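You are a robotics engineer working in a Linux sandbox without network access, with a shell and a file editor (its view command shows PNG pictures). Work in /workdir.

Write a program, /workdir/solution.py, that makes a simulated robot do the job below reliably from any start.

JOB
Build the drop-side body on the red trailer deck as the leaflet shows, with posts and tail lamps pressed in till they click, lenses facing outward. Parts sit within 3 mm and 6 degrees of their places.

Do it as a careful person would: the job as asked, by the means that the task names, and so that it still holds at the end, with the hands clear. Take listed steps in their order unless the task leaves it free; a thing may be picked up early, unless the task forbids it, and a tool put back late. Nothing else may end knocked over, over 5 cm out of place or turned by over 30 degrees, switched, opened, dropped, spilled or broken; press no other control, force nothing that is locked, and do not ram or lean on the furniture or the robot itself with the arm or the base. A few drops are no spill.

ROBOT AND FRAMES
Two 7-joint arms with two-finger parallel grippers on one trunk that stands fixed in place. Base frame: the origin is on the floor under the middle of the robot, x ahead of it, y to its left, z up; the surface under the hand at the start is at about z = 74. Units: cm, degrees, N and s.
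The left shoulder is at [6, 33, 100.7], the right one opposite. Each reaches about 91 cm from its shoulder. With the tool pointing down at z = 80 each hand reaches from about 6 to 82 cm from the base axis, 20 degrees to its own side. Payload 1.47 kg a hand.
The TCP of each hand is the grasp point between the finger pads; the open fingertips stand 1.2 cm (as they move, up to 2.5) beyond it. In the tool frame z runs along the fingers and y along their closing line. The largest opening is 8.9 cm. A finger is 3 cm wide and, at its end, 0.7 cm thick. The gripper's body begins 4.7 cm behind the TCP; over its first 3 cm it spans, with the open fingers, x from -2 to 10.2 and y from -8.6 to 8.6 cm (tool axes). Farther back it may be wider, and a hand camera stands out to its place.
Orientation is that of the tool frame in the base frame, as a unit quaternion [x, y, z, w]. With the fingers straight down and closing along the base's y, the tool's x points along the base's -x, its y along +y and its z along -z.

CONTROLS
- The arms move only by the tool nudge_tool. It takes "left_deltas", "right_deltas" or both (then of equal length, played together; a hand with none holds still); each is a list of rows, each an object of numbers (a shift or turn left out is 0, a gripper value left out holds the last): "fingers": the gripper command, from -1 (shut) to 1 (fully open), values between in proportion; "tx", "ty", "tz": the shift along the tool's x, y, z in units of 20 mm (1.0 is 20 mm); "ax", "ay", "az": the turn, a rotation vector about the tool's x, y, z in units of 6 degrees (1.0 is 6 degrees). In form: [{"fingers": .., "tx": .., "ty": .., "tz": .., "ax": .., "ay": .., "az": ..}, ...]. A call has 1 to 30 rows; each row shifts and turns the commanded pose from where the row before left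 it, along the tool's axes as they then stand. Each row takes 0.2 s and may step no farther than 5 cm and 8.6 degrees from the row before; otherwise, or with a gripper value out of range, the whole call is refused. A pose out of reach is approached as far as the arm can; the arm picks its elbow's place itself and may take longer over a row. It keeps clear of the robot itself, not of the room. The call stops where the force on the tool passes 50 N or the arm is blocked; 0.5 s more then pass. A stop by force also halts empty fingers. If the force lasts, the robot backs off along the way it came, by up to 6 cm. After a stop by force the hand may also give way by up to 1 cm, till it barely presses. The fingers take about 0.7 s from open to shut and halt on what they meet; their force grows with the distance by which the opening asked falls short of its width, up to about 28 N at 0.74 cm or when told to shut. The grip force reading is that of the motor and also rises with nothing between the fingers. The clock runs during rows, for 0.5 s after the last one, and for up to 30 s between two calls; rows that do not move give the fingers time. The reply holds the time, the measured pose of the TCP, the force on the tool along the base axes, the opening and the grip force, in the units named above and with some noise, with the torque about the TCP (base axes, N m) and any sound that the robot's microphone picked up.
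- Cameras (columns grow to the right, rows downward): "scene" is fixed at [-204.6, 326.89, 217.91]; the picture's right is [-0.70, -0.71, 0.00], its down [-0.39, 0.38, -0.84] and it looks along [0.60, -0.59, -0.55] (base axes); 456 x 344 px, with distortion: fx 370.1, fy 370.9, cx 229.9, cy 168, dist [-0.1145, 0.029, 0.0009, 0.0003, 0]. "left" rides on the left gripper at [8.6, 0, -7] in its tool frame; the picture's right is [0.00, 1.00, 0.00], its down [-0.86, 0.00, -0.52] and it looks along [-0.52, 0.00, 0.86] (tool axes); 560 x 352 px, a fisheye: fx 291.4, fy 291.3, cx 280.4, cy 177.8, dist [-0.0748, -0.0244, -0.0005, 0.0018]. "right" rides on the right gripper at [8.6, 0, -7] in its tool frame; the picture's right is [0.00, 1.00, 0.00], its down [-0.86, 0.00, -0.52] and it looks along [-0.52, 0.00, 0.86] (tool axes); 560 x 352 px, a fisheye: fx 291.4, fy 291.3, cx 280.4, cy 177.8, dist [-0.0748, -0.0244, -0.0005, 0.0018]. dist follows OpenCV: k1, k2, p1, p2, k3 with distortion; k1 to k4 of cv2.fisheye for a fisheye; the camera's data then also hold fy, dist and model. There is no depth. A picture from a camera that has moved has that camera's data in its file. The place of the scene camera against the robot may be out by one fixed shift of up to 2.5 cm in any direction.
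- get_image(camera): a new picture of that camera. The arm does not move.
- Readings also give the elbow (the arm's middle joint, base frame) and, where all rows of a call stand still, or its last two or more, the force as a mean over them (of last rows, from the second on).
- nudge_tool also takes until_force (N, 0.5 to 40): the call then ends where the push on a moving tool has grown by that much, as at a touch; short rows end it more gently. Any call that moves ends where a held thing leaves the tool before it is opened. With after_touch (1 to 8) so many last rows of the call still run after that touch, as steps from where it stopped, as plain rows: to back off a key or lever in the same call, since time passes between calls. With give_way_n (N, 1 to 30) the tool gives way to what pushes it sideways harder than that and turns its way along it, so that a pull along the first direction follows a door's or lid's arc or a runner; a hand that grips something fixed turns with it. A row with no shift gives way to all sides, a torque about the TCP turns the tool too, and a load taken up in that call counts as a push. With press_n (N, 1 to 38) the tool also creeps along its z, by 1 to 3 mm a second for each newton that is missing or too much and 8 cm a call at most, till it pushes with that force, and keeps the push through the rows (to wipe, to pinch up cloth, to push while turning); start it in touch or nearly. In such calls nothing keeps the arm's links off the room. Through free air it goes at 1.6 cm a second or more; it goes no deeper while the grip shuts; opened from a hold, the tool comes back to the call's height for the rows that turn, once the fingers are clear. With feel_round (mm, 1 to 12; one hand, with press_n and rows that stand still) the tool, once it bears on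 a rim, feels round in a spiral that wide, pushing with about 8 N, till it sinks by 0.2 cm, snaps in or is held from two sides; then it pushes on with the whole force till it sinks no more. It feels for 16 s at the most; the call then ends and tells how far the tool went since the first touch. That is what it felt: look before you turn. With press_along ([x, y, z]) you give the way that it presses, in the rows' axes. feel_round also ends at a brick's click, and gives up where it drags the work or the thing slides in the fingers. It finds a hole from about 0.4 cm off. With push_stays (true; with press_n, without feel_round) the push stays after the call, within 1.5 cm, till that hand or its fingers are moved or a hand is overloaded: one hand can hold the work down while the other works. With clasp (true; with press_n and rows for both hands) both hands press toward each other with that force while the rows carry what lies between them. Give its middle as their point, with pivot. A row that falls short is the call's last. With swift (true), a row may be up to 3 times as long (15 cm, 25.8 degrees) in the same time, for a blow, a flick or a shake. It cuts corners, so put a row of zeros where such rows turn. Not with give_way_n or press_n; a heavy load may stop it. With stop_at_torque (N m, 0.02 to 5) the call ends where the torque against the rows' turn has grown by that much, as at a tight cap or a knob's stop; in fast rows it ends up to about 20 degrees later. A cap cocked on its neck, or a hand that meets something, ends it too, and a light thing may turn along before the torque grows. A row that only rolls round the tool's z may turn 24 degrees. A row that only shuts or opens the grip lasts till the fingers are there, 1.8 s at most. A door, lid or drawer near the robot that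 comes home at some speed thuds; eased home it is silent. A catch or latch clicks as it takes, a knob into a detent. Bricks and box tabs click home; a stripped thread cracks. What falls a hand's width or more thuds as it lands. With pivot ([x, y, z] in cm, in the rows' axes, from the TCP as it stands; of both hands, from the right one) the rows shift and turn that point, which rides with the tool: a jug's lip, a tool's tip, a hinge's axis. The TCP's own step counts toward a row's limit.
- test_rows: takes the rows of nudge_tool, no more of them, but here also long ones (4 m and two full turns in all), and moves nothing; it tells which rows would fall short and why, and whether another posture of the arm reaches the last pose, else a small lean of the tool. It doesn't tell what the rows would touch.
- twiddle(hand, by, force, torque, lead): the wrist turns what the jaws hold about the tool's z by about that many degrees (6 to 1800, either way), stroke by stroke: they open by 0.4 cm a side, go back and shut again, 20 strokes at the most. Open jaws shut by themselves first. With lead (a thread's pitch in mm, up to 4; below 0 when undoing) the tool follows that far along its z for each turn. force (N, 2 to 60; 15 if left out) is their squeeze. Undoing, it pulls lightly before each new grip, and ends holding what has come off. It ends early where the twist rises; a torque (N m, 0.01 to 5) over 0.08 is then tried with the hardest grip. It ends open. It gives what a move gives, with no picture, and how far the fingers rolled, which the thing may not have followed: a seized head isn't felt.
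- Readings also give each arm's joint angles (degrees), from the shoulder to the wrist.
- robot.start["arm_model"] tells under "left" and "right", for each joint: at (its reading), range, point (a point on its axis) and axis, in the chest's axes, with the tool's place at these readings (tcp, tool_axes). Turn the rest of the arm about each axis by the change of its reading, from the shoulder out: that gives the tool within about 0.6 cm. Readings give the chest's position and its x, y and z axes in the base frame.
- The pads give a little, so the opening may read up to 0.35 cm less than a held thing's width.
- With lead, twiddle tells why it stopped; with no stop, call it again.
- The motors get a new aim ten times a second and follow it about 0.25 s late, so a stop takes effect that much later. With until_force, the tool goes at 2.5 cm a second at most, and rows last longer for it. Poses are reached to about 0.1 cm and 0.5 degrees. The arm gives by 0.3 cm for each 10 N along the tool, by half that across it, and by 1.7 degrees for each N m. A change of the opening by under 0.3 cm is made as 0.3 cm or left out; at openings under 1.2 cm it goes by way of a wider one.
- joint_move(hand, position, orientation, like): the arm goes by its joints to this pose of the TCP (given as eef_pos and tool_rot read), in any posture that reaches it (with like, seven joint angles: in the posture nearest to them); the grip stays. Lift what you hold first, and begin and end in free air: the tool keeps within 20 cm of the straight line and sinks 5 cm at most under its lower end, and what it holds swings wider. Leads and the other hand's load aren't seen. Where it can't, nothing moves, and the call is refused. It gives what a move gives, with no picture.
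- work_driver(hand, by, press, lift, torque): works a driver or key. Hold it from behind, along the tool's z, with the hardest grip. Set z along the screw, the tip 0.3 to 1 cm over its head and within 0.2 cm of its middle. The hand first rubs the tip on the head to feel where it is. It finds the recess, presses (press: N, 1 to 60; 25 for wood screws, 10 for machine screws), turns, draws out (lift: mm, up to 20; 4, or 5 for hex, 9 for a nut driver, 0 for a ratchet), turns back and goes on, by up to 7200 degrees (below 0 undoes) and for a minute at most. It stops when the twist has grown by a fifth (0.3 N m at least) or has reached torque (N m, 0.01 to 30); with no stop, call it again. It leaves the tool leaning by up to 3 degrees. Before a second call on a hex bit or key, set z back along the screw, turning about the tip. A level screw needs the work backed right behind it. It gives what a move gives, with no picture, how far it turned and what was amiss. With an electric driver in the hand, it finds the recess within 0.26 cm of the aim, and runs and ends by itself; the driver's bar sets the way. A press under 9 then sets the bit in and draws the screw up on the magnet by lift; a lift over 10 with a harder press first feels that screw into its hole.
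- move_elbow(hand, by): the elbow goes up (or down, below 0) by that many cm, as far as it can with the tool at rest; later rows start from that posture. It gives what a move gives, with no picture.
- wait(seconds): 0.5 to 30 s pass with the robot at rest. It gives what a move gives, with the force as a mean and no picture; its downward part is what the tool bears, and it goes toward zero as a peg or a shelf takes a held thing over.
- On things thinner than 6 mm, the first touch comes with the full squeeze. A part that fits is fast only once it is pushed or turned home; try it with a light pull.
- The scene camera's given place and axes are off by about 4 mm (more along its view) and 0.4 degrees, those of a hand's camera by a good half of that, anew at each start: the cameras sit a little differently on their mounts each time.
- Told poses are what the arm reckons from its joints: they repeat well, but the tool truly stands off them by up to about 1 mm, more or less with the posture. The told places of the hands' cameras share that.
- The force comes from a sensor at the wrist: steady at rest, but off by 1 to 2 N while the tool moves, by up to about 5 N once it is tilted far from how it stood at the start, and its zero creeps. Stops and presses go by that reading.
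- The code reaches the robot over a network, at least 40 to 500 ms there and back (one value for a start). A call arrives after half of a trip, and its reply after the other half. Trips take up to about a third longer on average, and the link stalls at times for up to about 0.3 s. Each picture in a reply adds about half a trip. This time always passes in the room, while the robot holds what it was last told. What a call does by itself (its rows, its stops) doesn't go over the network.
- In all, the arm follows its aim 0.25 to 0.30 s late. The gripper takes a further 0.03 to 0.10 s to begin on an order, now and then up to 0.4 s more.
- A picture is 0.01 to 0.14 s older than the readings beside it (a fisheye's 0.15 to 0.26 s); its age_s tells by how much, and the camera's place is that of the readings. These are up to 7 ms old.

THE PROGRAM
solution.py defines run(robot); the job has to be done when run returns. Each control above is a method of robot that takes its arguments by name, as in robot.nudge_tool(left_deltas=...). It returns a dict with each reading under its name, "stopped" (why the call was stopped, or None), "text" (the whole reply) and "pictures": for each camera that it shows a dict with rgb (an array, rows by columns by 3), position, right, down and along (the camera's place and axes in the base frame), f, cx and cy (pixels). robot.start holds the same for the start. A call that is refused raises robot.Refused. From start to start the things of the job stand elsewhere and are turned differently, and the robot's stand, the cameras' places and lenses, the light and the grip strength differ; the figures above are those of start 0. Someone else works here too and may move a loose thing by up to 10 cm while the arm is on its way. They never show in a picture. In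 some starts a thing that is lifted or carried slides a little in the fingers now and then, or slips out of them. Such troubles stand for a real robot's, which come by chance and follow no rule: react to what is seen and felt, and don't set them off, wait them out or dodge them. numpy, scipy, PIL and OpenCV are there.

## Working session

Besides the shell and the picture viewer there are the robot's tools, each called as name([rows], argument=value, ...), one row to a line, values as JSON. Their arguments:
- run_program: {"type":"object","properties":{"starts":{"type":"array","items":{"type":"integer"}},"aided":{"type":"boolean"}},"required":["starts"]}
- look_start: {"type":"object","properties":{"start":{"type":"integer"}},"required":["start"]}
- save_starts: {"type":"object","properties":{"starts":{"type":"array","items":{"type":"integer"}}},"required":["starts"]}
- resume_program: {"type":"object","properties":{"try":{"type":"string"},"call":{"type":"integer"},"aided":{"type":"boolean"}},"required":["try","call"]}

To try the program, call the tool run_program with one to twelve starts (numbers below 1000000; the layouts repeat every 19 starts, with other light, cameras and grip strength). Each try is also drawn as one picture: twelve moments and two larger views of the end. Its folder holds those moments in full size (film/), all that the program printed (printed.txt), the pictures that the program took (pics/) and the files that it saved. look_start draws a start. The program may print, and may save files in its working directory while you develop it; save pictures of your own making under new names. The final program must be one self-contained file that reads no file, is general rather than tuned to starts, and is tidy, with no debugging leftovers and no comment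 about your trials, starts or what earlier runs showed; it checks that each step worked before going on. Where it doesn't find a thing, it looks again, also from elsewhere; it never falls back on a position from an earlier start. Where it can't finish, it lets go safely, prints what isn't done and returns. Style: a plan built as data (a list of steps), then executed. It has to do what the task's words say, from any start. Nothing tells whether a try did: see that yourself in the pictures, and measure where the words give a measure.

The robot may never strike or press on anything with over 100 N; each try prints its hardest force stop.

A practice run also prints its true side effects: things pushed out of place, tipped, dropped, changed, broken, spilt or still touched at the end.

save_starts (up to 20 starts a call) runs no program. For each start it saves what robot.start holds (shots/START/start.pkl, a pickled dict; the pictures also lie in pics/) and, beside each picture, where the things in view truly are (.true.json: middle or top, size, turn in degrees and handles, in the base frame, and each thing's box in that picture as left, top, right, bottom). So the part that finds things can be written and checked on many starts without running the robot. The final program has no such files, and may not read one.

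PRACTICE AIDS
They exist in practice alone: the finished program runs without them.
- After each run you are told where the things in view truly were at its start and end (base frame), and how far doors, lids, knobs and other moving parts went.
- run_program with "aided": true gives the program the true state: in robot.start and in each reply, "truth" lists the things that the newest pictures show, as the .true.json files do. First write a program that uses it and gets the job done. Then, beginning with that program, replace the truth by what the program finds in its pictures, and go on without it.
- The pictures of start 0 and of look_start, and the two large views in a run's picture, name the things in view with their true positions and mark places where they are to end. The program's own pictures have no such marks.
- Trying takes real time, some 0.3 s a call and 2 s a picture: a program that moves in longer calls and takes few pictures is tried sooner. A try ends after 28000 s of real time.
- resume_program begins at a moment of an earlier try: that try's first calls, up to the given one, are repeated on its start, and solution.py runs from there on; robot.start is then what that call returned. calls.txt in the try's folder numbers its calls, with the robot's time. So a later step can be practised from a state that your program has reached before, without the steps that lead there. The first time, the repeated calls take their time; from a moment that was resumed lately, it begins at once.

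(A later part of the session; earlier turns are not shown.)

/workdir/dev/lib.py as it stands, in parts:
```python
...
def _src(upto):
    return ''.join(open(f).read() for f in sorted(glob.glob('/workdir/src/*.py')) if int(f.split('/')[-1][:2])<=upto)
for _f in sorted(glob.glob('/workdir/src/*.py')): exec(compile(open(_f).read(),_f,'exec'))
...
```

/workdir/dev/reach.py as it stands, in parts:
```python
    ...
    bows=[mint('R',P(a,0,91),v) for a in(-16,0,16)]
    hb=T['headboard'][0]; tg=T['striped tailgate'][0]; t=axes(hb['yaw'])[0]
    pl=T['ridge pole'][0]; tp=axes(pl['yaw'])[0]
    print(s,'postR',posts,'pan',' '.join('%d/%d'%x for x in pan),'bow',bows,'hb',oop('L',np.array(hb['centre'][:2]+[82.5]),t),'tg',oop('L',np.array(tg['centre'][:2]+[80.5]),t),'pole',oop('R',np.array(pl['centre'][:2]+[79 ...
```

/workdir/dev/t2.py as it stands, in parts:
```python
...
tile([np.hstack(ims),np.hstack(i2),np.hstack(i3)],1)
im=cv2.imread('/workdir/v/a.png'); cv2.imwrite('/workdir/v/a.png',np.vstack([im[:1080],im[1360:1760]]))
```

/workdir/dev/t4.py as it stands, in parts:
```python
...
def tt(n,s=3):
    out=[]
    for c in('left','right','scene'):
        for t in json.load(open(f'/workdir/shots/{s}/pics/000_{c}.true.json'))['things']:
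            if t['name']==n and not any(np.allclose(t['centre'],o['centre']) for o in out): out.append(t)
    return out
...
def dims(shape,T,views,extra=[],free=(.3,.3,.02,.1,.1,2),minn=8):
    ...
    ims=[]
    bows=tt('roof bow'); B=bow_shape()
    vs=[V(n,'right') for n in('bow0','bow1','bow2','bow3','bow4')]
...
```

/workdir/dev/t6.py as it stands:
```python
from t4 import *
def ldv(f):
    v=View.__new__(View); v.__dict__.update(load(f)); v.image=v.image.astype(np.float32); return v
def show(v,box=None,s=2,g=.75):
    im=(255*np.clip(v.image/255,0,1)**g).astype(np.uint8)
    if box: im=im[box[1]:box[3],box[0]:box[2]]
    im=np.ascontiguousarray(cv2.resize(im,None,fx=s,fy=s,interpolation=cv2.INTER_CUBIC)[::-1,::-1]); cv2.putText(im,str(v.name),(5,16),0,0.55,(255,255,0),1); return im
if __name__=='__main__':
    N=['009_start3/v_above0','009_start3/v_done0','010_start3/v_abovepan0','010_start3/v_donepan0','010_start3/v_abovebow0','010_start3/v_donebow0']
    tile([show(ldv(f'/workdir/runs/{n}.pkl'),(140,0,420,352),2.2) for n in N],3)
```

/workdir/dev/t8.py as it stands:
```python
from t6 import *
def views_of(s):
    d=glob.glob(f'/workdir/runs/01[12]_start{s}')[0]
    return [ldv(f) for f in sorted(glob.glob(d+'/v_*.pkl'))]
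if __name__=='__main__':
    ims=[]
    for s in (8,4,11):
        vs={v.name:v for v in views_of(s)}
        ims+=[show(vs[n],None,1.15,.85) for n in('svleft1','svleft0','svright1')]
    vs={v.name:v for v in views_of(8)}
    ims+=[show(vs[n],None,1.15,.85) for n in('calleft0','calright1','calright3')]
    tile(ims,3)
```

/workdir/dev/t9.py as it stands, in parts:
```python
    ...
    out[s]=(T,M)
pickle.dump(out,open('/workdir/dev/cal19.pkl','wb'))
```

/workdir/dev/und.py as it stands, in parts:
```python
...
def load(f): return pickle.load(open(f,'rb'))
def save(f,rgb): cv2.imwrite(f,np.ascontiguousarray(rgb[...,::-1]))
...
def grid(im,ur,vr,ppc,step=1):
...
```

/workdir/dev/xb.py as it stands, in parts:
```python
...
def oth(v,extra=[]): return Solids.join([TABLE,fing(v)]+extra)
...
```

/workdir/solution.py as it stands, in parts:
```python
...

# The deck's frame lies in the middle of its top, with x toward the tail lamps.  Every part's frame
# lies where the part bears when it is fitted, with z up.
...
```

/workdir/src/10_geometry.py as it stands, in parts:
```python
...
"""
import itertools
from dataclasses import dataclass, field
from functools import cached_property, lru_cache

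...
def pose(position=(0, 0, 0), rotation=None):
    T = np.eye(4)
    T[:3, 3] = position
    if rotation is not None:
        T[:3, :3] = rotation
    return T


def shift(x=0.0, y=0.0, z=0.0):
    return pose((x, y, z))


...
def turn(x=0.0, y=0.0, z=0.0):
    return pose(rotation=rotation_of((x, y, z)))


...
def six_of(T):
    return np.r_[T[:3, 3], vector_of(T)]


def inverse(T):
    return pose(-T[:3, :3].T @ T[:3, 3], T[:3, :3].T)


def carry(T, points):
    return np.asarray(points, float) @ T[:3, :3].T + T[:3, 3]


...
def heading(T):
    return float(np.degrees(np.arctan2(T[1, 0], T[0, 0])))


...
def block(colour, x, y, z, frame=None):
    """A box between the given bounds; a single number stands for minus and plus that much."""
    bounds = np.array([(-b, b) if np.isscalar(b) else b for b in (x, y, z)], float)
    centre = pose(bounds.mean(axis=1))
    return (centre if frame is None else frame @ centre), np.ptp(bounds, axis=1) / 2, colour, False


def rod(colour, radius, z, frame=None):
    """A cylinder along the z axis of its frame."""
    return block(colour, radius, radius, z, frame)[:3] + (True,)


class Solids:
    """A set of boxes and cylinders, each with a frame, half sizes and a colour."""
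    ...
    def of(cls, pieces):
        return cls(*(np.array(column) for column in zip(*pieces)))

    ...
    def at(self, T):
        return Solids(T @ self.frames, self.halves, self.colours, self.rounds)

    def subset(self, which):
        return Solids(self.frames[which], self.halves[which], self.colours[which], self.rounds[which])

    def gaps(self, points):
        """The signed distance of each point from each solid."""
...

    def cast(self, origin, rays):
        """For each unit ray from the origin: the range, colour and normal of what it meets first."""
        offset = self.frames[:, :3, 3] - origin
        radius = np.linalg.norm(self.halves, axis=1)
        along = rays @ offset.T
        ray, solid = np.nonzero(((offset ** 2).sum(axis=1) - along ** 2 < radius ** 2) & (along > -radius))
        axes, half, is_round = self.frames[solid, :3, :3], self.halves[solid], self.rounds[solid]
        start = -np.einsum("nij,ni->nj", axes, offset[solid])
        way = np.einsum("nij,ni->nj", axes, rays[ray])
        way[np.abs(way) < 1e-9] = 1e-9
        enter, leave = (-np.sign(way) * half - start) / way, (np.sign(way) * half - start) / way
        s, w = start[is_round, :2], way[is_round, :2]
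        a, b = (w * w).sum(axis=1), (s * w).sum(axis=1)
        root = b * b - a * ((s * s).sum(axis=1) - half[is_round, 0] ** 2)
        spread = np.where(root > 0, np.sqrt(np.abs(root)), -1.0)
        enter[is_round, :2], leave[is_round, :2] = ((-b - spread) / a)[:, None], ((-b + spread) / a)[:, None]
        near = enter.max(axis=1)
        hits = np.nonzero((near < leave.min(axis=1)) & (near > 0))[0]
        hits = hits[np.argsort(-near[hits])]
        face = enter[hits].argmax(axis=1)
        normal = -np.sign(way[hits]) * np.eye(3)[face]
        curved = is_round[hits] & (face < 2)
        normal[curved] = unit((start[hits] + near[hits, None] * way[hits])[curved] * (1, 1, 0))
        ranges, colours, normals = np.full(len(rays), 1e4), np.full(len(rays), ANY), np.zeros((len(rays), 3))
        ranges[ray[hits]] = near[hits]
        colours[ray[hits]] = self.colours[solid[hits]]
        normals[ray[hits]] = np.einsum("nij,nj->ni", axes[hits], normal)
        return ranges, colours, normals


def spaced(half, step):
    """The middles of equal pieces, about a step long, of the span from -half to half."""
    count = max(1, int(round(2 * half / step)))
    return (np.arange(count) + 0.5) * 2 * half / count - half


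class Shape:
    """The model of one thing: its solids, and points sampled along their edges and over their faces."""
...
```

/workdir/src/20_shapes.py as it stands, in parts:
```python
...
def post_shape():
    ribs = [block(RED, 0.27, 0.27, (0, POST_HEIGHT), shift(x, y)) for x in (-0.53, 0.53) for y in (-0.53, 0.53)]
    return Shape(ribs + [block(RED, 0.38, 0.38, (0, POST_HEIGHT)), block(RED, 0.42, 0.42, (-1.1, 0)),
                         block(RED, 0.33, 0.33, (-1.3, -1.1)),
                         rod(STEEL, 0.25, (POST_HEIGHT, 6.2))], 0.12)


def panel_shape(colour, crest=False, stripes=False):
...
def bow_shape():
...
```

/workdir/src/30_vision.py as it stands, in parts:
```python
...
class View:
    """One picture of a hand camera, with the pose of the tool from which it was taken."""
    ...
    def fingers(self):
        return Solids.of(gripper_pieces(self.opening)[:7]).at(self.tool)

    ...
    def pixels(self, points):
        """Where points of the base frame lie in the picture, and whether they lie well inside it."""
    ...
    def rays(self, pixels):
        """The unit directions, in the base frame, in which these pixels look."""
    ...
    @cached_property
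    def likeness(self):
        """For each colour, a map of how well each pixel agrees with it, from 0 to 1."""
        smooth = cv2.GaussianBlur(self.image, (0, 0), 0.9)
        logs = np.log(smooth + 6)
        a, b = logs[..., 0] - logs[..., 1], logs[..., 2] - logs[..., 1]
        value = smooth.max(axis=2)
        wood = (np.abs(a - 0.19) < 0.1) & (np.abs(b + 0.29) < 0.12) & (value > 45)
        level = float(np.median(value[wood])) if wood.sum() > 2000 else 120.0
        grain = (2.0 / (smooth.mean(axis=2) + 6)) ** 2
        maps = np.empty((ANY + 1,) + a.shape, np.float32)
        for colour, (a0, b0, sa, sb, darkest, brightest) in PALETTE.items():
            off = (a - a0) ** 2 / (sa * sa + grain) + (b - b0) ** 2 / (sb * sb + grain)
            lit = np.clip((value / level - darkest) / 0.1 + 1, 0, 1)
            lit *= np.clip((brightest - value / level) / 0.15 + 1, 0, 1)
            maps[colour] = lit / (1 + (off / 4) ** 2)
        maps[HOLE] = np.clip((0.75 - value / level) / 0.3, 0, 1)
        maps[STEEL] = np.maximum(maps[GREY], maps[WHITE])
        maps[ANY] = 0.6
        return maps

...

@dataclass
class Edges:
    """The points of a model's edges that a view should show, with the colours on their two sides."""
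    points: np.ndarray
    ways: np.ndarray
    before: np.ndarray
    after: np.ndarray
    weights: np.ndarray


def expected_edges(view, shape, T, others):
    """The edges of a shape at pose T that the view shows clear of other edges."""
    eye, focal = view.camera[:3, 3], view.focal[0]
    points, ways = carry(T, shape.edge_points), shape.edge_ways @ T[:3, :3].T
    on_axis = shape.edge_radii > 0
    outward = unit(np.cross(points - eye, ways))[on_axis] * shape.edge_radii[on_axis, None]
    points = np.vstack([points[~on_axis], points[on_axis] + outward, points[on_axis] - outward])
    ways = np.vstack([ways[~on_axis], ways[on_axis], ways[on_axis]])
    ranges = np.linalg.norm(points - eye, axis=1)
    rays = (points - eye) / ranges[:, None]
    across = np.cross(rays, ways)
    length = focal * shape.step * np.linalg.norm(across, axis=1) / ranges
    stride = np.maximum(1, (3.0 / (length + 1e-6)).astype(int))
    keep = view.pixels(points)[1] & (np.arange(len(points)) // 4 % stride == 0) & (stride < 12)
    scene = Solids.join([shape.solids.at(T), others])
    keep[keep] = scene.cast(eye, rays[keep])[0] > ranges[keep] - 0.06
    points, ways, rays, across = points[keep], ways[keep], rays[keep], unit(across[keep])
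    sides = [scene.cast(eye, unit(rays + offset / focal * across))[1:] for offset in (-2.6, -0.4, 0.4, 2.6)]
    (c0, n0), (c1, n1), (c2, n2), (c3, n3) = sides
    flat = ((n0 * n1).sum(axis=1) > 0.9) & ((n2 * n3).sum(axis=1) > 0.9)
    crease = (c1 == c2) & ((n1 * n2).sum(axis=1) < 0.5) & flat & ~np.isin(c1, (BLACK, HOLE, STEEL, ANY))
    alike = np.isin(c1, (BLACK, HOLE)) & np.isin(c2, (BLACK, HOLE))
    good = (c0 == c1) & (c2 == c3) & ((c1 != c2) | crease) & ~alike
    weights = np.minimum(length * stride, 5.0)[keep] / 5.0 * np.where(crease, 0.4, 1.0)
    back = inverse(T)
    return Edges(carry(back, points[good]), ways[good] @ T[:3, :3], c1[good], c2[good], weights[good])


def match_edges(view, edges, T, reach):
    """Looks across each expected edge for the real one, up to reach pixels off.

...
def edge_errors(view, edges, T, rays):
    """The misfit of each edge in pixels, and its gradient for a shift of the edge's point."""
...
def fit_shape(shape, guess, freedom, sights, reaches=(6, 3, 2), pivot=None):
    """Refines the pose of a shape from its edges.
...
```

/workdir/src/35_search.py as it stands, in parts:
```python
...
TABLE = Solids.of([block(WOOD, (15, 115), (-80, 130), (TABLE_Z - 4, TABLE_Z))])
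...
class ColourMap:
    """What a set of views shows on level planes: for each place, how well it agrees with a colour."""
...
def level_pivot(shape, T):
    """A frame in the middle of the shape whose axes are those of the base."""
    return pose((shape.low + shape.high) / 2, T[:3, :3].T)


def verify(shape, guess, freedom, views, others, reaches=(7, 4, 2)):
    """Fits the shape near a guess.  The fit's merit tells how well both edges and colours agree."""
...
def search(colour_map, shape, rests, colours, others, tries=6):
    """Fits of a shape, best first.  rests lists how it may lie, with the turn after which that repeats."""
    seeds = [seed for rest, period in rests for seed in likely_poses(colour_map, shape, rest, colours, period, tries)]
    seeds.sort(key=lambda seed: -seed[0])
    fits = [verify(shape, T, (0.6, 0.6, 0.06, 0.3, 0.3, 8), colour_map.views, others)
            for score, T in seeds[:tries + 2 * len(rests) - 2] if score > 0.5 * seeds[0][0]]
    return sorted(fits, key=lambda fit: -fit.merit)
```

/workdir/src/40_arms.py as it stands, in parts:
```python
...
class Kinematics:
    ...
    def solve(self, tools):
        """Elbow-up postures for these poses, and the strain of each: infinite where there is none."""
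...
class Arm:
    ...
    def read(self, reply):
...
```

```bash
cd /workdir/dev && cat > t11.py <<'E'
from t8 import *
def ray(n,x,y):
    k=int(n[1]); x-=952*(k%2); y-=598*(k//2); p=load(f'/workdir/runs/003_start3/snap_{n}.pkl')['pic']
    return np.array(p['position']),und.rays(p,np.array([559-x/1.7,351-y/1.7]))
def tri(*obs):
    A=np.zeros((3,3)); b=np.zeros(3)
    for o in obs:
        c,d=ray(*o); P=np.eye(3)-np.outer(d,d); A+=P; b+=P@c
    return np.linalg.solve(A,b)
TL=tri(('l0',68,185),('l1',1085,166)); TR=tri(('l0',578,128),('l2',793,755)); BL=tri(('l0',108,503),('l1',1127,542),('l2',250,1160),('l4',131,1605)); BR=tri(('l0',573,558),('l1',1643,543),('l2',767,1118),('l4',737,1597))
print(TL,TR,BL,BR,np.linalg.norm(BL-BR),np.linalg.norm(TR-BR),np.linalg.norm(TL-BL))
P=post_shape(); B=shift(74.37,-40.1,76)@turn(z=-119); vs=[V(n,'right') for n in('post0','post1','post2')]
Ts=[B@shift(i*4.85+.1,j*2.3-.3) for i in(-1,0,1) for j in(-1,1)]; blk=Solids.of([block(BROWN,7,4.4,(-2,0))]).at(B@shift(.1,-.3))
for k in range(6):
    Ts[k]=fit_shape(P,Ts[k],(.3,.3,.3,.3,.3,2),[(v,oth(v,[blk]+[P.solids.at(T) for j,T in enumerate(Ts) if j!=k])) for v in vs]).T; print(six_of(inverse(B)@Ts[k]))
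G=Shape([block(BROWN,7,4.4,(-2,0))],.2); dims(G,B@shift(.1,-.3),vs,[P.solids.at(T) for T in Ts],free=(.01,)*6)
print('post'); dims(P,Ts[3],vs,[blk]+[P.solids.at(T) for j,T in enumerate(Ts) if j!=3],minn=14)
print('rack'); B=shift(52.29,-43.8,75)@turn(z=-68.2); dims(Shape([block(BROWN,9.15,5.4,(-1,0))],.2),B,[V(n,'right') for n in('bow0','bow1','bow2','bow3','bow4')],[bow_shape().solids.at(B@shift(0,y)) for y in(-4,0,4)],free=(.01,)*6)
print('comb'); B=shift(68.05,20.4,74.8)@turn(z=-91); dims(Shape([block(BROWN,7,10,(-.8,0))],.2),B,[V(n,'left') for n in('pan1','pan2','pan3','pan5')]+[V('holder','left','004_start3'),V('box1','left','004_start3')],[panel_shape(GREY,crest=i==5).solids.at(B@shift(0,3.3*(i-2.5))) for i in range(6)],free=(.01,)*6)
print('lampblock'); B=shift(54.1,22.9,75.6)@turn(z=0); dims(Shape([block(BROWN,2,3.55,(-1.6,0))],.1),B,[V('pan5','left'),V('box1','left'),V('holder','left','004_start3'),V('box1','left','004_start3')],[],free=(.4,.4,.01,.01,.01,2))
E
python t11.py
```

```text
[ 93.352  13.401 100.953] [ 95.965 -27.44  100.552] [79.322 13.895 74.554] [ 81.027 -28.107  74.776] 42.03724536607622 29.799670691537298 29.90001017416665
[-4.667 -2.69   0.169 -0.04   0.027 -0.687]
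[-4.645  2.     0.14  -0.002 -0.045  0.455]
[ 0.02  -2.657 -0.089  0.062 -0.051 -0.442]
[ 0.044  2.017 -0.156  0.054 -0.105 -0.04 ]
[ 4.734 -2.658  0.015 -0.02   0.041 -0.77 ]
[ 4.764  2.    -0.242 -0.021 -0.049  0.048]
[  74.039  -40.034   76.      -0.       0.    -119.   ] 0.58 329 [0.009 0.008 0.01  0.01  0.01  0.01 ]
x [-4.4 -2. ] 72 -> [-4.444 -1.762]
x [-4.4 -0. ] 162 -> [-4.44   0.104]
x [4.4 0. ] 99 -> [ 4.336 -0.085]
y [-7. -0.] 39 -> [-7.271 -0.559]
y [7. 0.] 87 -> [7.009 0.072]
z [-7.  -4.4] 10 -> [-7.065 -4.434]
z [ 7.  -4.4] 9 -> [ 6.966 -4.378]
post
[  76.111  -41.117   75.844   -0.083   -0.133 -119.102] 0.63 131 [0.015 0.018 0.019 0.1   0.099 0.878]
x [-0.8  5.2] 16 -> [-0.8    5.118]
x [-0.26  5.2 ] 18 -> [-0.262  5.229]
x [0.8 5.2] 20 -> [0.748 5.241]
y [-0.8  5.2] 17 -> [-0.813  5.035]
y [0.26 5.2 ] 16 -> [0.239 5.042]
y [0.8 5.2] 17 -> [0.779 4.994]
z [-0.8 -0.8] 28 -> [-0.8   -0.683]
z [-0.26 -0.8 ] 18 -> [-0.208 -0.769]
z [ 0.8 -0.8] 27 -> [ 0.756 -0.631]
z [0.8 0.8] 19 -> [0.813 0.8  ]
rack
[ 52.287 -43.799  74.999   0.     -0.    -68.201] 0.76 350 [0.008 0.008 0.009 0.01  0.01  0.01 ]
x [-5.4 -1. ] 129 -> [-5.354 -1.079]
x [-5.4  0. ] 158 -> [-5.445 -0.038]
x [5.4 0. ] 118 -> [5.346 0.131]
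y [-9.15 -1.  ] 50 -> [-9.169 -0.971]
y [-9.15  0.  ] 95 -> [-9.171  0.   ]
y [9.15 0.  ] 115 -> [9.054 0.109]
z [-9.15 -5.4 ] 12 -> [-9.226 -5.373]
comb
[ 68.051  20.41   74.795   0.     -0.    -91.   ] 0.44 383 [0.008 0.01  0.009 0.01  0.01  0.01 ]
x [-10.   -0.8] 74 -> [-9.692 -1.425]
x [-10.   0.] 13 -> [-10.068   0.217]
x [10.  0.] 14 -> [10.098 -0.124]
y [-7.  -0.8] 168 -> [-7.066 -0.734]
y [-7.  0.] 159 -> [-7.068  0.023]
y [7. 0.] 150 -> [6.907 0.015]
lampblock
[54.15  22.923 75.595  0.     0.    -0.259] 0.72 255 [0.012 0.012 0.009 0.01  0.01  0.275]
x [-3.55  0.  ] 88 -> [-3.569 -0.108]
x [ 3.55 -1.6 ] 23 -> [ 3.615 -1.701]
x [3.55 0.  ] 62 -> [ 3.611 -0.158]
y [-2.  -1.6] 95 -> [-1.932 -1.853]
y [-2.  0.] 107 -> [-1.971 -0.057]
y [ 2.  -1.6] 25 -> [ 2.01  -1.647]
y [2. 0.] 124 -> [ 1.992 -0.071]
z [-2.    3.55] 14 -> [-1.965  3.64 ]
z [ 2.   -3.55] 10 -> [ 1.984 -3.563]
z [2.   3.55] 9 -> [1.989 3.598]
```

```bash
cd /workdir && python - <<'E'
p='src/10_geometry.py'; s=open(p).read()
s=s.replace("import itertools\nfrom dataclasses import dataclass, field\n","import heapq\nimport itertools\nfrom dataclasses import dataclass\n")
s=s.replace('''    def cast(self, origin, rays):''','''    def meet(self, points, margin):
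        """Whether any of the points comes nearer than the margin to any of the solids."""
        extents = np.einsum("nij,nj->ni", np.abs(self.frames[:, :3, :3]), self.halves) + margin
        lows, highs = self.frames[:, :3, 3] - extents, self.frames[:, :3, 3] + extents
        near = ((highs > points.min(axis=0)) & (lows < points.max(axis=0))).all(axis=1)
        if not near.any():
            return False
        points = points[((points > lows[near].min(axis=0)) & (points < highs[near].max(axis=0))).all(axis=1)]
        return bool(len(points)) and bool((self.subset(near).gaps(points) < margin).any())

    def cast(self, origin, rays):''')
a=s.index('def spaced(half, step):')
s=s[:a]+'''@dataclass
class Body:
    """Solids with points on their edges, to test for clearance."""
    solids: Solids
    points: np.ndarray

    @classmethod
    def join(cls, bodies):
        return cls(Solids.join([body.solids for body in bodies]), np.vstack([body.points for body in bodies]))

    def at(self, T):
        return Body(self.solids.at(T), carry(T, self.points))

    def touches(self, other, margin=0.0):
        return other.solids.meet(self.points, margin) or self.solids.meet(other.points, margin)


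def spaced(half, step):
    """The middles of equal pieces, about a step long, of the span from -half to half."""
    count = max(1, int(round(2 * half / step)))
    return (np.arange(count) + 0.5) * 2 * half / count - half


def sample_box(half, step):
    """Rows of point, direction and 0 for the edges; rows of point, normal and area for the faces."""
    edges, faces = [], []
    for a, b, c in ((0, 1, 2), (1, 2, 0), (2, 0, 1)):
        for along, sb, sc in itertools.product(spaced(half[a], step), (-1, 1), (-1, 1)):
            row = np.zeros(7)
            row[[a, b, c, 3 + a]] = along, sb * half[b], sc * half[c], 1
            edges.append(row)
        us, vs = spaced(half[b], 2.5 * step), spaced(half[c], 2.5 * step)
        area = 4 * half[b] * half[c] / (len(us) * len(vs))
        for side, u, v in itertools.product((-1, 1), us, vs):
            row = np.zeros(7)
            row[[a, b, c, 3 + a, 6]] = side * half[a], u, v, side, area
            faces.append(row)
    return np.array(edges), np.array(faces)


def sample_rod(half, step):
    """As for a box.  Points on the axis, with the radius, stand for the two lines of the outline."""
    radius, length = half[0], half[2]
    edges = [(0, 0, z, 0, 0, 1, radius) for z in spaced(length, step)]
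    edges += [(radius * np.cos(a), radius * np.sin(a), z, -np.sin(a), np.cos(a), 0, 0)
              for a in spaced(np.pi, min(step / radius, 0.6)) for z in (-length, length)]
    heights, around = spaced(length, 2.5 * step), spaced(np.pi, 0.8)
    area = 4 * np.pi * radius * length / (len(heights) * len(around))
    faces = [(radius * np.cos(a), radius * np.sin(a), z, np.cos(a), np.sin(a), 0, area)
             for a in around for z in heights]
    faces += [(0.6 * radius * np.cos(a), 0.6 * radius * np.sin(a), side * length, 0, 0, side,
               np.pi * radius ** 2 / len(around)) for a in around for side in (-1, 1)]
    return np.array(edges, float), np.array(faces, float)


def carry_samples(T, rows):
    return np.c_[carry(T, rows[:, :3]), rows[:, 3:6] @ T[:3, :3].T, rows[:, 6:]]


class Shape:
    """The model of one thing: its solids, and points sampled along their edges and over their faces."""

    def __init__(self, solids, edges, faces):
        self.solids, self.edges, self.faces = solids, edges, faces
        self.edge_points, self.edge_ways, (self.edge_radii, self.edge_steps) = edges[:, :3], edges[:, 3:6], edges[:, 6:].T
        self.face_points, self.face_normals = faces[:, :3], faces[:, 3:6]
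        self.face_areas, self.face_colours = faces[:, 6], faces[:, 7].astype(int)
        self.centre = (self.face_points.min(axis=0) + self.face_points.max(axis=0)) / 2

    @classmethod
    def of(cls, pieces, step):
        solids, edges, faces = Solids.of(pieces), [], []
        for frame, half, colour, is_round in pieces:
            edge, face = (carry_samples(frame, rows) for rows in (sample_rod if is_round else sample_box)(half, step))
            edges.append(np.c_[edge, np.full(len(edge), step)])
            faces.append(np.c_[face, np.full(len(face), colour)])
        edges, faces = np.vstack(edges), np.vstack(faces)
        return cls(solids, edges[(solids.gaps(edges[:, :3]).min(axis=0) > -0.01) | (edges[:, 6] > 0)],
                   faces[solids.gaps(faces[:, :3] + 0.004 * faces[:, 3:6]).min(axis=0) > 0])

    @classmethod
    def group(cls, members):
        """One shape of several, each given with its pose."""
        return cls(Solids.join([shape.solids.at(T) for shape, T in members]),
                   np.vstack([carry_samples(T, shape.edges) for shape, T in members]),
                   np.vstack([carry_samples(T, shape.faces) for shape, T in members]))

    @cached_property
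    def body(self):
        cells = np.unique(np.floor(self.edge_points / 0.45), axis=0, return_index=True)[1]
        return Body(self.solids, self.edge_points[cells])
'''
open(p,'w').write(s)

p='src/30_vision.py'; s=open(p).read()
s=s.replace('''    ranges = np.linalg.norm(points - eye, axis=1)
    rays = (points - eye) / ranges[:, None]
    across = np.cross(rays, ways)
    length = focal * shape.step *''','''    steps = np.r_[shape.edge_steps[~on_axis], np.tile(shape.edge_steps[on_axis], 2)]
    ranges = np.linalg.norm(points - eye, axis=1)
    rays = (points - eye) / ranges[:, None]
    across = np.cross(rays, ways)
    length = focal * steps *''')
open(p,'w').write(s)
p='src/35_search.py'; s=open(p).read()
s=s.replace("pose((shape.low + shape.high) / 2, T[:3, :3].T)","pose(shape.centre, T[:3, :3].T)")
open(p,'w').write(s)
E
cat > src/20_shapes.py <<'E'


# ---------------------------------------------------------------- the shapes of the kit

# The deck's frame lies in the middle of its top, with x toward the tail lamps.  Every part's frame
# lies where the part bears when it is fitted, with z up.  A holder's frame lies on the table.
DECK_HEIGHT = 4.6
POST_HEIGHT = 5.2
POCKET_DEPTH = 1.0
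CRADLE_HEIGHT = 6.92
POST_HOLES = [(x, y) for x in (-16, 0, 16) for y in (-8, 8)]
LAMP_SLOTS = [(20.0, -5.5), (20.0, 5.5)]
ALONG_X = turn(y=90)
BOTH_SIDES = (np.eye(4), turn(z=180))


def ledge_pieces():
    """The front ledge with its two pockets, and the rear one with its two slots."""
    rims = [((-22.18, -21.45), 7.0), ((-18.45, -17.05), 7.0), ((-21.45, -18.45), (-7.0, -5.32)),
            ((-21.45, -18.45), (0.52, 3.75)), ((-21.45, -18.45), (5.3, 7.0)),
            ((-21.45, -20.75), (3.75, 5.3)), ((-19.2, -18.45), (3.75, 5.3))]
    return ([block(GREY, x, y, (-POCKET_DEPTH, 0)) for x, y in rims]
            + [block(GREY, (-22.18, -17.05), 7.0, (-1.75, -POCKET_DEPTH)), block(GREY, (17.05, 21.18), 8.5, (-1.75, 0))]
            + [block(HOLE, 0.26, 0.52, (0, 0.012), shift(x, y)) for x, y in LAMP_SLOTS])


def deck_shape():
    return Shape.of([block(RED, 17.05, 9.1, (-1.75, 0)), block(WOOD, 15.17, 7.2, (0, 0.012)),
                     block(ANY, 16.0, 6.0, (-DECK_HEIGHT, -1.75))] + ledge_pieces()
                    + [block(HOLE, 0.49, 0.49, (0, 0.012), shift(x, y)) for x, y in POST_HOLES], 0.2)


def post_shape():
    ribs = [block(RED, 0.27, 0.27, (0, POST_HEIGHT), shift(x, y)) for x in (-0.53, 0.53) for y in (-0.53, 0.53)]
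    return Shape.of(ribs + [block(RED, 0.38, 0.38, (0, POST_HEIGHT)), block(RED, 0.42, 0.42, (-1.1, 0)),
                            block(RED, 0.33, 0.33, (-1.3, -1.1)), rod(STEEL, 0.25, (POST_HEIGHT, 6.2))], 0.12)


def panel_shape(colour, crest=False, stripes=False):
    pieces = [block(colour, 6.9, 0.3, (0, 4.6)), block(colour, 7.55, 0.2, (0, 4.6))]
    if crest:
        pieces.append(block(colour, 5.4, 0.3, (4.6, 6.8)))
        pieces += [block(colour, (-0.7, 0), 0.3, 1.3, side @ shift(6.15, 0, 5.7) @ turn(y=-34.3)) for side in BOTH_SIDES]
    if stripes:
        pieces.append(block(ANY, 6.4, 0.31, (0.5, 4.1)))
    return Shape.of(pieces, 0.2)


def bow_shape():
    outline = [(0, 6.65), (3.0, 6.5), (5.8, 6.1), (7.0, 5.6), (7.75, 4.7), (8.0, 3.6), (8.0, 1.3)]
    pieces = []
    for side in BOTH_SIDES:
        for (x0, z0), (x1, z1) in zip(outline, outline[1:]):
            slope = np.degrees(np.arctan2(z0 - z1, x1 - x0))
            pieces.append(block(STEEL, (-0.05, np.hypot(x1 - x0, z1 - z0) + 0.05), 0.5, 0.27,
                                side @ shift(x0, 0, z0) @ turn(y=slope)))
        pieces += [rod(STEEL, 0.7, (0, 1.3), side @ shift(8.0)), block(STEEL, (0.5, 0.75), 0.5, (6.85, 8.0), side)]
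    return Shape.of(pieces, 0.15)


def pole_shape():
    return Shape.of([rod(STEEL, 0.45, 17.3, ALONG_X)]
                    + [rod(BLACK, 0.6, (17.3, 17.8), side @ ALONG_X) for side in BOTH_SIDES], 0.2)


def lamp_shape():
    lenses = [block(colour, (0.55, 0.75), 0.49, (0.13, 1.67), shift(0, y))
              for colour, y in ((RED, -1.07), (AMBER, 0), (RED, 1.07))]
    return Shape.of(lenses + [block(BLACK, 0.55, 1.7, (0, 1.8)), block(BLACK, 0.22, 0.45, (-0.9, 0))], 0.1)


def toolbox_shape():
    return Shape.of([block(GREEN, 1.35, 2.78, (0, 2.45)), block(GREEN, 1.38, 2.83, (2.45, 3.1))], 0.15)


def extinguisher_shape():
    return Shape.of([rod(RED, 0.7, (0, 1.2)), rod(WHITE, 0.7, (1.2, 2.2)), rod(RED, 0.7, (2.2, 3.4)),
                     rod(BLACK, 0.28, (3.4, 4.3))], 0.1)


def comb_shape():
    teeth = [block(BROWN, 0.8, 0.25, (0.8, 2.2), shift(x, 3.3 * slot + y))
             for x in (-6.0, 6.0) for slot in np.arange(6) - 2.5 for y in (-0.62, 0.62)]
    return Shape.of([block(BROWN, 7.0, 10.05, (0, 0.8))] + teeth, 0.25)


def pole_rest_shape():
    forks = [block(BROWN, 0.6, (0.5, 1.0), (2.95, 3.9), shift(x) @ side) for x in (-10, 10) for side in BOTH_SIDES]
    return Shape.of([block(BROWN, 11.0, 1.5, (0, 0.6))] + forks
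                    + [block(BROWN, 0.6, 1.0, (0.6, 2.95), shift(x)) for x in (-10, 10)], 0.25)


def board_shape(x, y, height):
    return Shape.of([block(BROWN, x, y, (0, height))], 0.25)


def lamp_block_shape():
    return Shape.of([block(BROWN, 1.98, 3.6, (0, 1.5))]
                    + [block(HOLE, 0.57, 0.3, (1.5, 1.512), shift(0, y)) for y in (-2, 2)], 0.2)


def leaflet_shape():
    return Shape.of([block(WHITE, (0, 0.3), 21.0, (0, 29.8), shift(-7.3, 0, 0.6) @ turn(y=29))], 0.6)


# ---------------------------------------------------------------- the gripper

WIDE_OPEN = 8.9
HALF_FINGER = 1.5
DOWN = turn(y=180)


def fingertip(opening):
    """How far the fingertips stand beyond the TCP."""
    return float(np.interp(opening, (2.7, 4.3, 5.8, 7.4, WIDE_OPEN), (2.5, 2.35, 2.1, 1.7, 1.2)))


def finger_pieces(opening, shut_to=None):
    """The fingers with their links and the palm; with shut_to, all the room that they sweep in shutting."""
    shut_to = opening if shut_to is None else shut_to
    tip, inner, outer = fingertip(shut_to), shut_to / 2, opening / 2
    return ([block(BLACK, HALF_FINGER, (inner, outer + 0.7), (tip - 1.6, tip), side) for side in BOTH_SIDES]
            + [block(BLACK, HALF_FINGER, (inner, outer + 1.3), (tip - 4.4, tip - 1.6), side) for side in BOTH_SIDES]
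            + [block(BLACK, 1.6, (inner + 0.3, outer + 2.8), (tip - 6.4, tip - 4.4), side) for side in BOTH_SIDES]
            + [block(BLACK, 2.0, outer + 4.3, (-9.0, tip - 6.4))])


def housing_pieces():
    """The gripper's housing, its camera and the wrist."""
    return [block(ANY, 3.6, 5.4, (-17.0, -7.0)), block(ANY, (-5.9, -3.0), 1.8, (-12.0, -7.8)),
            block(ANY, (3.0, 10.9), 2.4, (-10.6, -6.3)), rod(ANY, 4.8, (-30.0, -17.0))]


@lru_cache(maxsize=None)
def hand_body(opening, shut_to=None):
    """The room that a hand needs: itself with a margin that is narrow at the fingers and wider behind them."""
    pieces = finger_pieces(opening, shut_to) + housing_pieces()
    margins = [0.1] * 4 + [0.3] * 2 + [0.6] * (len(pieces) - 6)
    shape = Shape.of([(frame, half + margin, colour, is_round)
                      for (frame, half, colour, is_round), margin in zip(pieces, margins)], 1.0)
    return Body(shape.solids, np.vstack([shape.edge_points, shape.face_points]))
E
sed -i 's/Solids.of(gripper_pieces(self.opening)\[:7\])/Solids.of(finger_pieces(self.opening))/' src/30_vision.py
cat > src/25_kinds.py <<'E'


# ---------------------------------------------------------------- the kinds of things, and how to hold them

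LEANS = (0, -15, 15, -30, 30, -45, 45)
STEEP_LEANS = LEANS + (-60, 60)
FINGER_PLAY = 1.6


@dataclass(eq=False)
class Grip:
    tool: np.ndarray  # the pose of the TCP in the part's frame
    width: float
    cost: float = 0.0

    @property
    def opening(self):
        return min(WIDE_OPEN, self.width + FINGER_PLAY)

    @cached_property
    def body(self):
        return hand_body(self.opening, self.width).at(self.tool)


def pinches(frame, width, depth, leans=LEANS, cost=0.0):
    """Grips that close along the y axis of a frame and reach down its z axis, so far past its origin."""
    grips = []
    for lean in leans:
        tip = turn(y=lean) @ shift(-HALF_FINGER * np.clip(lean / 30, -1, 1))
        lowest = tip[2, 3] - HALF_FINGER * abs(tip[2, 0])
        tool = frame @ shift(z=-depth - lowest) @ tip @ DOWN @ shift(z=-fingertip(width))
        grips += [Grip(tool @ side, width, cost + (lean / 18) ** 2) for side in BOTH_SIDES]
    return grips


def quarter_turns(count=4):
    return [turn(z=360 * i / count) for i in range(count)]


@dataclass(eq=False)
class Kind:
    name: str
    shape: Shape
    colours: tuple      # the colours that give it away
    rests: tuple = ()   # how it can lie on a flat top: its turn, and the yaw after which that looks the same
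    twins: tuple = (np.eye(4),)  # the turns that leave it as it is
    holds: tuple = ()   # its grips, apart from those that its twins add
    entry: float = 0.0  # how far it sinks from the first touch of its socket to its seat
    clicks: bool = False
    load: tuple = ()    # the parts that it holds at first, with their poses

    @cached_property
    def grips(self):
        grips = {}
        for twin, hold in itertools.product(self.twins, self.holds):
            grip = Grip(twin @ hold.tool, hold.width, hold.cost)
            behind_fingers = grip.body.solids.subset(slice(6, None))
            if not behind_fingers.meet(self.shape.body.points, 0.0):
                grips.setdefault(tuple(np.round(grip.tool, 2).ravel() + 0.0), grip)
        return list(grips.values())

    def lying(self, height):
        """Its poses at rest on a top of this height, over the origin, each with its period of yaw."""
        return [(shift(z=height - carry(T, self.shape.face_points)[:, 2].min())
                 @ pose(-carry(T, self.shape.centre) * (1, 1, 0)) @ T, period) for T, period in self.rests]


def lamp_kind():
    front, back = shift(0.55) @ turn(y=90), shift(-0.55) @ turn(y=-90)
    holds = (pinches(shift(z=1.8), 3.4, 0.8, (0, -15, 15, -30, 30))
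             + pinches(shift(0.1, 0, 1.8) @ turn(z=90), 1.3, 0.8, (0, -30, 30), cost=6)
             + pinches(shift(z=-0.8) @ front, 3.4, 0.95, (0,), cost=1)
             + pinches(shift(z=-0.8) @ back, 3.4, 1.1, (0,), cost=1)
             + pinches(shift(z=0.9) @ front, 3.4, 0.97, STEEP_LEANS)
             + pinches(shift(z=0.9) @ back, 3.4, 1.1)
             + pinches(turn(x=180), 3.4, 0.7, (0, -30, 30), cost=2))
    return Kind("tail lamp", lamp_shape(), (RED, AMBER, BLACK), ((turn(y=-90), 360), (turn(y=90), 360), (turn(x=180), 360)),
                holds=holds, entry=0.9, clicks=True)


def toolbox_kind():
    holds = (pinches(shift(z=3.1), 2.76, 1.7) + pinches(shift(z=3.1) @ turn(z=90), 5.66, 1.7, cost=1)
             + pinches(shift(1.38, 0, -0.4) @ turn(y=90) @ turn(z=0), 2.76, 1.7, ()) 
             + pinches(shift(1.38, 0, -0.4) @ turn(y=90), 5.6, 2.0, (0,), cost=2))
    return Kind("toolbox", toolbox_shape(), (GREEN,), ((np.eye(4), 180),), BOTH_SIDES, holds, POCKET_DEPTH)


def extinguisher_kind():
    holds = (pinches(shift(z=3.4), 1.4, 1.8, STEEP_LEANS)
             + pinches(shift(0.7, 0, -0.2) @ turn(y=90), 1.4, 1.2, (0,), cost=2)
             + pinches(shift(0.7, 0, 1.7) @ turn(y=90), 1.4, 1.2, (0, -30, 30), cost=2))
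    return Kind("fire extinguisher", extinguisher_shape(), (RED, WHITE), ((np.eye(4), 1), (turn(y=90), 360)),
                quarter_turns(12), holds, POCKET_DEPTH)


def post_kind():
    holds = (pinches(shift(z=POST_HEIGHT), 1.6, 2.45)
             + pinches(shift(0.8, 0, 0.9) @ turn(y=90), 1.6, 1.35, (0,), cost=2)
             + pinches(shift(0.8, 0, 2.6) @ turn(y=90), 1.6, 1.35, (0, -30, 30), cost=2))
    return Kind("post", post_shape(), (RED,), ((turn(y=90), 360),), quarter_turns(), holds, 1.3, clicks=True)


def panel_kind(name, colour, height=4.6, **looks):
    holds = [grip for x, cost in ((0, 0), (2.5, 1), (4.5, 2.5)) for grip in
             pinches(shift(x, 0, height), 0.6, 1.9, STEEP_LEANS, cost)]
    holds += [grip for x in (-3.8, 3.8) for grip in
              pinches(shift(x, 0.3, height / 2) @ turn(x=-90), height, 0.47, (0,), cost=3)]
    return Kind(name, panel_shape(colour, **looks), (colour,), ((turn(x=90), 360),), BOTH_SIDES, holds, POST_HEIGHT)


def bow_kind():
    holds = pinches(shift(z=CRADLE_HEIGHT), 1.0, 1.1) + pinches(shift(4.0, 0, 6.63), 1.0, 1.1, cost=2)
    holds += [grip for x in (-4.4, 4.4) for grip in
              pinches(shift(x, 0.5, 6.3) @ turn(y=np.sign(x) * 8) @ turn(x=-90), 0.55, 0.85, (0,), cost=3)]
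    return Kind("roof bow", bow_shape(), (STEEL,), ((turn(x=90), 360),), BOTH_SIDES, holds, 1.1)


def pole_kind():
    holds = [grip for x, cost in ((3.2, 0), (6.0, 1), (12.8, 6)) for grip in
             pinches(shift(x), 0.9, 0.9, LEANS, cost) + pinches(shift(x), 0.9, 0.45, (0,), cost + 4)]
    return Kind("ridge pole", pole_shape(), (STEEL,), ((np.eye(4), 180),), BOTH_SIDES, holds, 1.1)


def holder_kind(name, shape, colours, period, load=()):
    return Kind(name, shape, colours, ((np.eye(4), period),), load=load)


LAMP, TOOLBOX, EXTINGUISHER = lamp_kind(), toolbox_kind(), extinguisher_kind()
POST, BOW, POLE = post_kind(), bow_kind(), pole_kind()
SIDE_PANEL = panel_kind("side panel", GREY)
TAILGATE = panel_kind("tailgate", YELLOW, stripes=True)
HEADBOARD = panel_kind("headboard", BLUE, 6.8, crest=True)

DECK = holder_kind("deck", deck_shape(), (RED, GREY), 360)
LEDGES = Shape.of(ledge_pieces(), 0.2)
POST_BLOCK = holder_kind("post block", board_shape(7.05, 4.4, 2.0), (RED,), 180,
                         [(POST, shift(x, y, 2.0)) for x in (-4.7, 0, 4.7) for y in (-2.35, 2.35)])
COMB = holder_kind("panel comb", comb_shape(), (GREY, YELLOW, BLUE), 360,
                   [(kind, shift(0, 3.3 * (slot - 2.5), 0.8))
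                    for slot, kind in enumerate([SIDE_PANEL] * 4 + [TAILGATE, HEADBOARD])])
BOW_RACK = holder_kind("bow rack", board_shape(9.15, 5.4, 1.0), (STEEL,), 180, [(BOW, shift(0, y, 1.0)) for y in (-4, 0, 4)])
POLE_REST = holder_kind("pole rest", pole_rest_shape(), (STEEL, BROWN), 180, [(POLE, shift(z=3.4))])
LAMP_BLOCK = holder_kind("lamp block", lamp_block_shape(), (BROWN,), 180)
LEAFLET = holder_kind("leaflet", leaflet_shape(), (WHITE,), 360)


@dataclass
class Step:
    """Parts of one kind that go to these seats on the deck, in any order."""
    kind: Kind
    seats: list


PLAN = [
    Step(LAMP, [shift(x, y) for x, y in LAMP_SLOTS]),
    Step(EXTINGUISHER, [shift(-19.97, 4.53, -POCKET_DEPTH)]),
    Step(TOOLBOX, [shift(-19.95, -2.4, -POCKET_DEPTH)]),
    Step(POST, [shift(x, y) for x, y in POST_HOLES]),
    Step(SIDE_PANEL, [shift(x, y) for x in (-8, 8) for y in (-8, 8)]),
    Step(TAILGATE, [shift(16) @ turn(z=90)]),
    Step(HEADBOARD, [shift(-16) @ turn(z=90)]),
    Step(BOW, [shift(x, 0, POST_HEIGHT) @ turn(z=90) for x in (-16, 0, 16)]),
    Step(POLE, [shift(z=POST_HEIGHT + CRADLE_HEIGHT + 0.45)]),
]
E
python - <<'E'
p='/workdir/src/25_kinds.py'; s=open(p).read()
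s=s.replace("             + pinches(shift(1.38, 0, -0.4) @ turn(y=90) @ turn(z=0), 2.76, 1.7, ()) \n","")
open(p,'w').write(s)
E
cat > dev/lib2.py <<'E'
import glob,pickle,sys,time,json
sys.path.insert(0,'/workdir/dev')
import und
from und import load,save,grid
for _f in sorted(glob.glob('/workdir/src/*.py')): exec(compile(open(_f).read(),_f,'exec'))
np.set_printoptions(precision=2,suppress=True,linewidth=190)
def ldv(f):
    v=View.__new__(View); d=load(f); d={k:x for k,x in d.items() if k not in('fingers','clear','likeness')}; v.__dict__.update(d); v.image=v.image.astype(np.float32); return v
CAL=load('/workdir/dev/cal19.pkl')
def views_of(s):
    d=glob.glob(f'/workdir/runs/01[12]_start{s}')[0]; vs=[ldv(f) for f in sorted(glob.glob(d+'/v_*.pkl'))]
    for v in vs: v.mount=CAL[s][1][v.hand]
    return vs
def tt(n,s):
    out=[]
    for c in('left','right','scene'):
        for t in json.load(open(f'/workdir/shots/{s}/pics/000_{c}.true.json'))['things']:
            if t['name']==n and not any(np.allclose(t['centre'],o['centre']) for o in out): out.append(t)
    return out
def show(v,box=None,s=2,g=.75,marks=None):
    im=(255*np.clip(v.image/255,0,1)**g).astype(np.uint8)
    im=cv2.resize(im,None,fx=s,fy=s,interpolation=cv2.INTER_CUBIC)
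    for pts,c in marks or []:
        px,ins=v.pixels(pts)
        for p in px[ins]:
            x,y=np.rint((p+.5)*s-.5).astype(int); im[y:y+1+(s>=2),x:x+1+(s>=2)]=c
    if box is not None:
        if len(box)==3:
            c=v.pixels(np.array(box[0],float))[0]; x=int(np.clip(c[0]-box[1]/2,0,560-box[1])); y=int(np.clip(c[1]-box[2]/2,0,352-box[2])); box=(x,y,x+box[1],y+box[2])
        im=im[int(box[1]*s):int(box[1]*s)+int((box[3]-box[1])*s),int(box[0]*s):int(box[0]*s)+int((box[2]-box[0])*s)]
    im=np.ascontiguousarray(im[::-1,::-1]); cv2.putText(im,str(getattr(v,'name','')),(5,16),0,0.55,(255,255,0),1); return im
def edge_marks(view,shape,T,others):
    e=expected_edges(view,shape,T,others)
    if not len(e.points): return []
    rays,trust=match_edges(view,e,T,2); err=edge_errors(view,e,T,rays)[0]; ok=(trust>.3)&(abs(err)<1.2); P=carry(T,e.points)
    return [(P[ok],(0,255,0)),(P[~ok],(255,0,255))]
def tile(ims,cols,out='/workdir/v/a.png'):
    h=max(i.shape[0] for i in ims); w=max(i.shape[1] for i in ims); M=np.zeros(((len(ims)+cols-1)//cols*h,cols*w,3),np.uint8)
    for k,i in enumerate(ims): M[k//cols*h:k//cols*h+i.shape[0],k%cols*w:k%cols*w+i.shape[1]]=i
    save(out,M)
def rect(view,F,ur,vr,ppc,gamma=1.0):
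    a=np.arange(ur[0],ur[1],1/ppc); b=np.arange(vr[0],vr[1],1/ppc)
    P=F[:3,3]+a[None,:,None]*F[:3,0]+b[:,None,None]*F[:3,1]
    m=view.pixels(P)[0].astype(np.float32)
    im=cv2.remap(view.image,m,None,cv2.INTER_CUBIC); im=(255*np.clip(im/255,0,1)**gamma).astype(np.uint8)
    return grid(im,ur,vr,ppc)
def edge_table(shape,sights,minn=8):
    """sights: (view, T, others)"""
    rows={}
    for v,T,o in sights:
        e=expected_edges(v,shape,T,o)
        if not len(e.points): continue
        r,tr=match_edges(v,e,T,3); err,sl,_=edge_errors(v,e,T,r); sl=sl@T[:3,:3]
        for p,w,r,s,t in zip(e.points,e.ways,err,sl,tr):
            if t<.3 or abs(r)>3: continue
            a=int(np.argmax(abs(w))); k=(a,)+tuple(np.round(np.delete(p,a),2)); rows.setdefault(k,[]).append(np.r_[np.delete(s,a),r])
    for k in sorted(rows):
        A=np.array(rows[k])
        if len(A)<minn: continue
        d=-np.linalg.solve(A[:,:2].T@A[:,:2]+np.eye(2)*50,A[:,:2].T@A[:,2]); print('xyz'[k[0]],np.array(k[1:]),len(A),'->',np.array(k[1:])+d)
E
cat > dev/u1.py <<'E'
from lib2 import *
print({k.name:len(k.grips) for k in (LAMP,TOOLBOX,EXTINGUISHER,POST,SIDE_PANEL,HEADBOARD,BOW,POLE)})
for s in map(int,sys.argv[1:]):
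    vs=views_of(s); cm=ColourMap(vs,np.array([(26.,-66),(104,62)])); TD=CAL[s][0]; known=[TABLE,DECK.shape.solids.at(TD)]
    core=lambda T: Solids.join([TABLE,DECK.shape.solids.subset(slice(0,3)).at(T)])
    print(s,'dir',['%.2f'%verify(LEDGES,T,(.1,.1,.03,.1,.1,.5),vs,core(T),(3,2)).merit for T in(TD,TD@turn(z=180))])
    for k in (LEAFLET,COMB,POST_BLOCK,BOW_RACK,POLE_REST,TOOLBOX,LAMP,EXTINGUISHER,LAMP_BLOCK):
        t=time.time(); G=Shape.group([(k.shape,np.eye(4))]+[(c.shape,T) for c,T in k.load])
        rests=[(shift(z=74),k.rests[0][1])] if not k.holds else k.lying(74)
        fits=search(cm,G,rests,k.colours,Solids.join(known))
        print('   ',k.name,'%.1fs'%(time.time()-t),[(round(f.merit,2),*f.T[:2,3].round(1).tolist(),round(heading(f.T))) for f in fits[:3]])
        if fits: known.append(G.solids.at(fits[0].T))
E
cd dev; time python u1.py 3 8 11
```

```text
{'tail lamp': 58, 'toolbox': 32, 'fire extinguisher': 204, 'post': 60, 'side panel': 88, 'headboard': 92, 'roof bow': 50, 'ridge pole': 86}
3 dir ['0.81', '0.20']
    leaflet 1.4s [(0.04, 71.8, -56.3, -87), (0.03, 70.3, -56.8, -95), (0.03, 69.9, -56.9, -80)]
    panel comb 3.2s [(0.52, 68.2, 20.4, -91), (0.23, 68.3, 20.2, -87), (0.16, 68.3, 20.0, -99)]
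    post block 1.5s [(0.58, 74.4, -40.0, 61), (0.07, 38.8, -15.3, 87), (0.06, 41.3, -17.5, 0)]
    bow rack 1.4s [(0.6, 52.3, -43.7, 112), (0.49, 52.1, -43.3, 112), (0.31, 56.0, -42.2, 111)]
    pole rest 1.4s [(0.6, 74.5, -10.5, 86), (0.47, 74.4, -12.6, 86), (0.32, 74.0, -18.0, 86)]
    toolbox 0.4s [(0.75, 53.9, 32.3, 79), (0.55, 53.9, 32.2, 69), (0.18, 52.5, 31.1, -4)]
    tail lamp 1.3s [(0.23, 58.3, 60.0, -117), (0.23, 58.1, 61.3, -49), (0.22, 74.9, 60.5, -154)]
    fire extinguisher 0.6s [(0.06, 81.9, 61.3, 0), (0.05, 85.6, 60.2, 171), (0.04, 35.6, -17.9, 0)]
    lamp block 0.3s [(0.79, 54.4, 23.1, 0), (0.0, 38.8, -17.2, 0), (0.0, 40.0, -18.8, 84)]
8 dir ['0.75', '0.29']
    leaflet 1.4s [(0.01, 70.8, -56.5, -95), (0.01, 69.8, -56.7, -84), (0.01, 70.5, -56.0, -90)]
    panel comb 3.3s [(0.48, 68.9, 29.5, -85), (0.27, 68.9, 29.4, -88), (0.12, 69.2, 29.1, -76)]
    post block 1.6s [(0.5, 69.8, -37.2, 100), (0.05, 34.6, -12.3, 100), (0.05, 59.0, -11.9, 7)]
    bow rack 1.4s [(0.56, 45.0, -38.4, 66), (0.26, 41.3, -36.9, 66), (0.25, 48.7, -40.0, 66)]
    pole rest 1.6s [(0.53, 73.6, -9.2, 86), (0.37, 73.3, -13.3, 86), (0.34, 74.1, -2.0, 86)]
    toolbox 0.4s [(0.61, 35.0, 30.2, 85), (0.38, 34.9, 30.2, 66), (0.2, 35.2, 29.6, 129)]
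    tail lamp 1.4s [(0.3, 59.1, 58.2, 55), (0.27, 59.0, 56.6, 160), (0.16, 74.5, 60.5, 47)]
    fire extinguisher 0.6s [(0.06, 25.1, -3.1, 168), (0.01, 28.1, -2.8, 13), (0.0, 40.0, -17.1, 0)]
    lamp block 0.3s [(0.67, 54.1, 23.1, 0), (0.16, 73.2, -2.0, -3), (0.0, 34.8, -14.8, 96)]
11 dir ['0.71', '0.16']
    leaflet 1.5s [(0.03, 70.9, -54.5, -107), (0.02, 69.9, -57.1, -80), (0.02, 69.6, -56.6, -81)]
    panel comb 2.6s [(0.55, 78.0, 34.7, -110), (0.14, 77.6, 33.4, -118)]
    post block 1.6s [(0.58, 71.2, -39.8, 97), (0.06, 62.2, 10.3, 100), (0.06, 55.1, -13.6, 100)]
    bow rack 1.5s [(0.63, 49.8, -35.7, 83), (0.32, 53.8, -36.2, 83), (0.32, 45.8, -35.3, 83)]
    pole rest 1.6s [(0.44, 75.1, -4.8, 92), (0.33, 75.0, -2.4, 92), (0.0, 66.0, -6.4, 100)]
    toolbox 0.4s [(0.73, 55.2, 48.7, 128), (0.35, 55.1, 48.7, 104), (0.24, 55.2, 48.6, -7)]
    tail lamp 1.4s [(0.38, 38.9, 18.5, 116), (0.38, 59.3, 62.2, -111), (0.35, 53.7, 39.5, 146)]
    fire extinguisher 0.7s [(0.08, 78.8, 1.5, 178), (0.07, 82.2, 1.3, -9), (0.0, 48.0, 10.8, 0)]
    lamp block 0.3s [(0.74, 54.2, 28.0, 0), (0.0, 66.8, -13.2, 12), (0.0, 55.6, -15.6, 12)]
real	0m36.631s
user	0m48.189s
sys	0m0.241s
```

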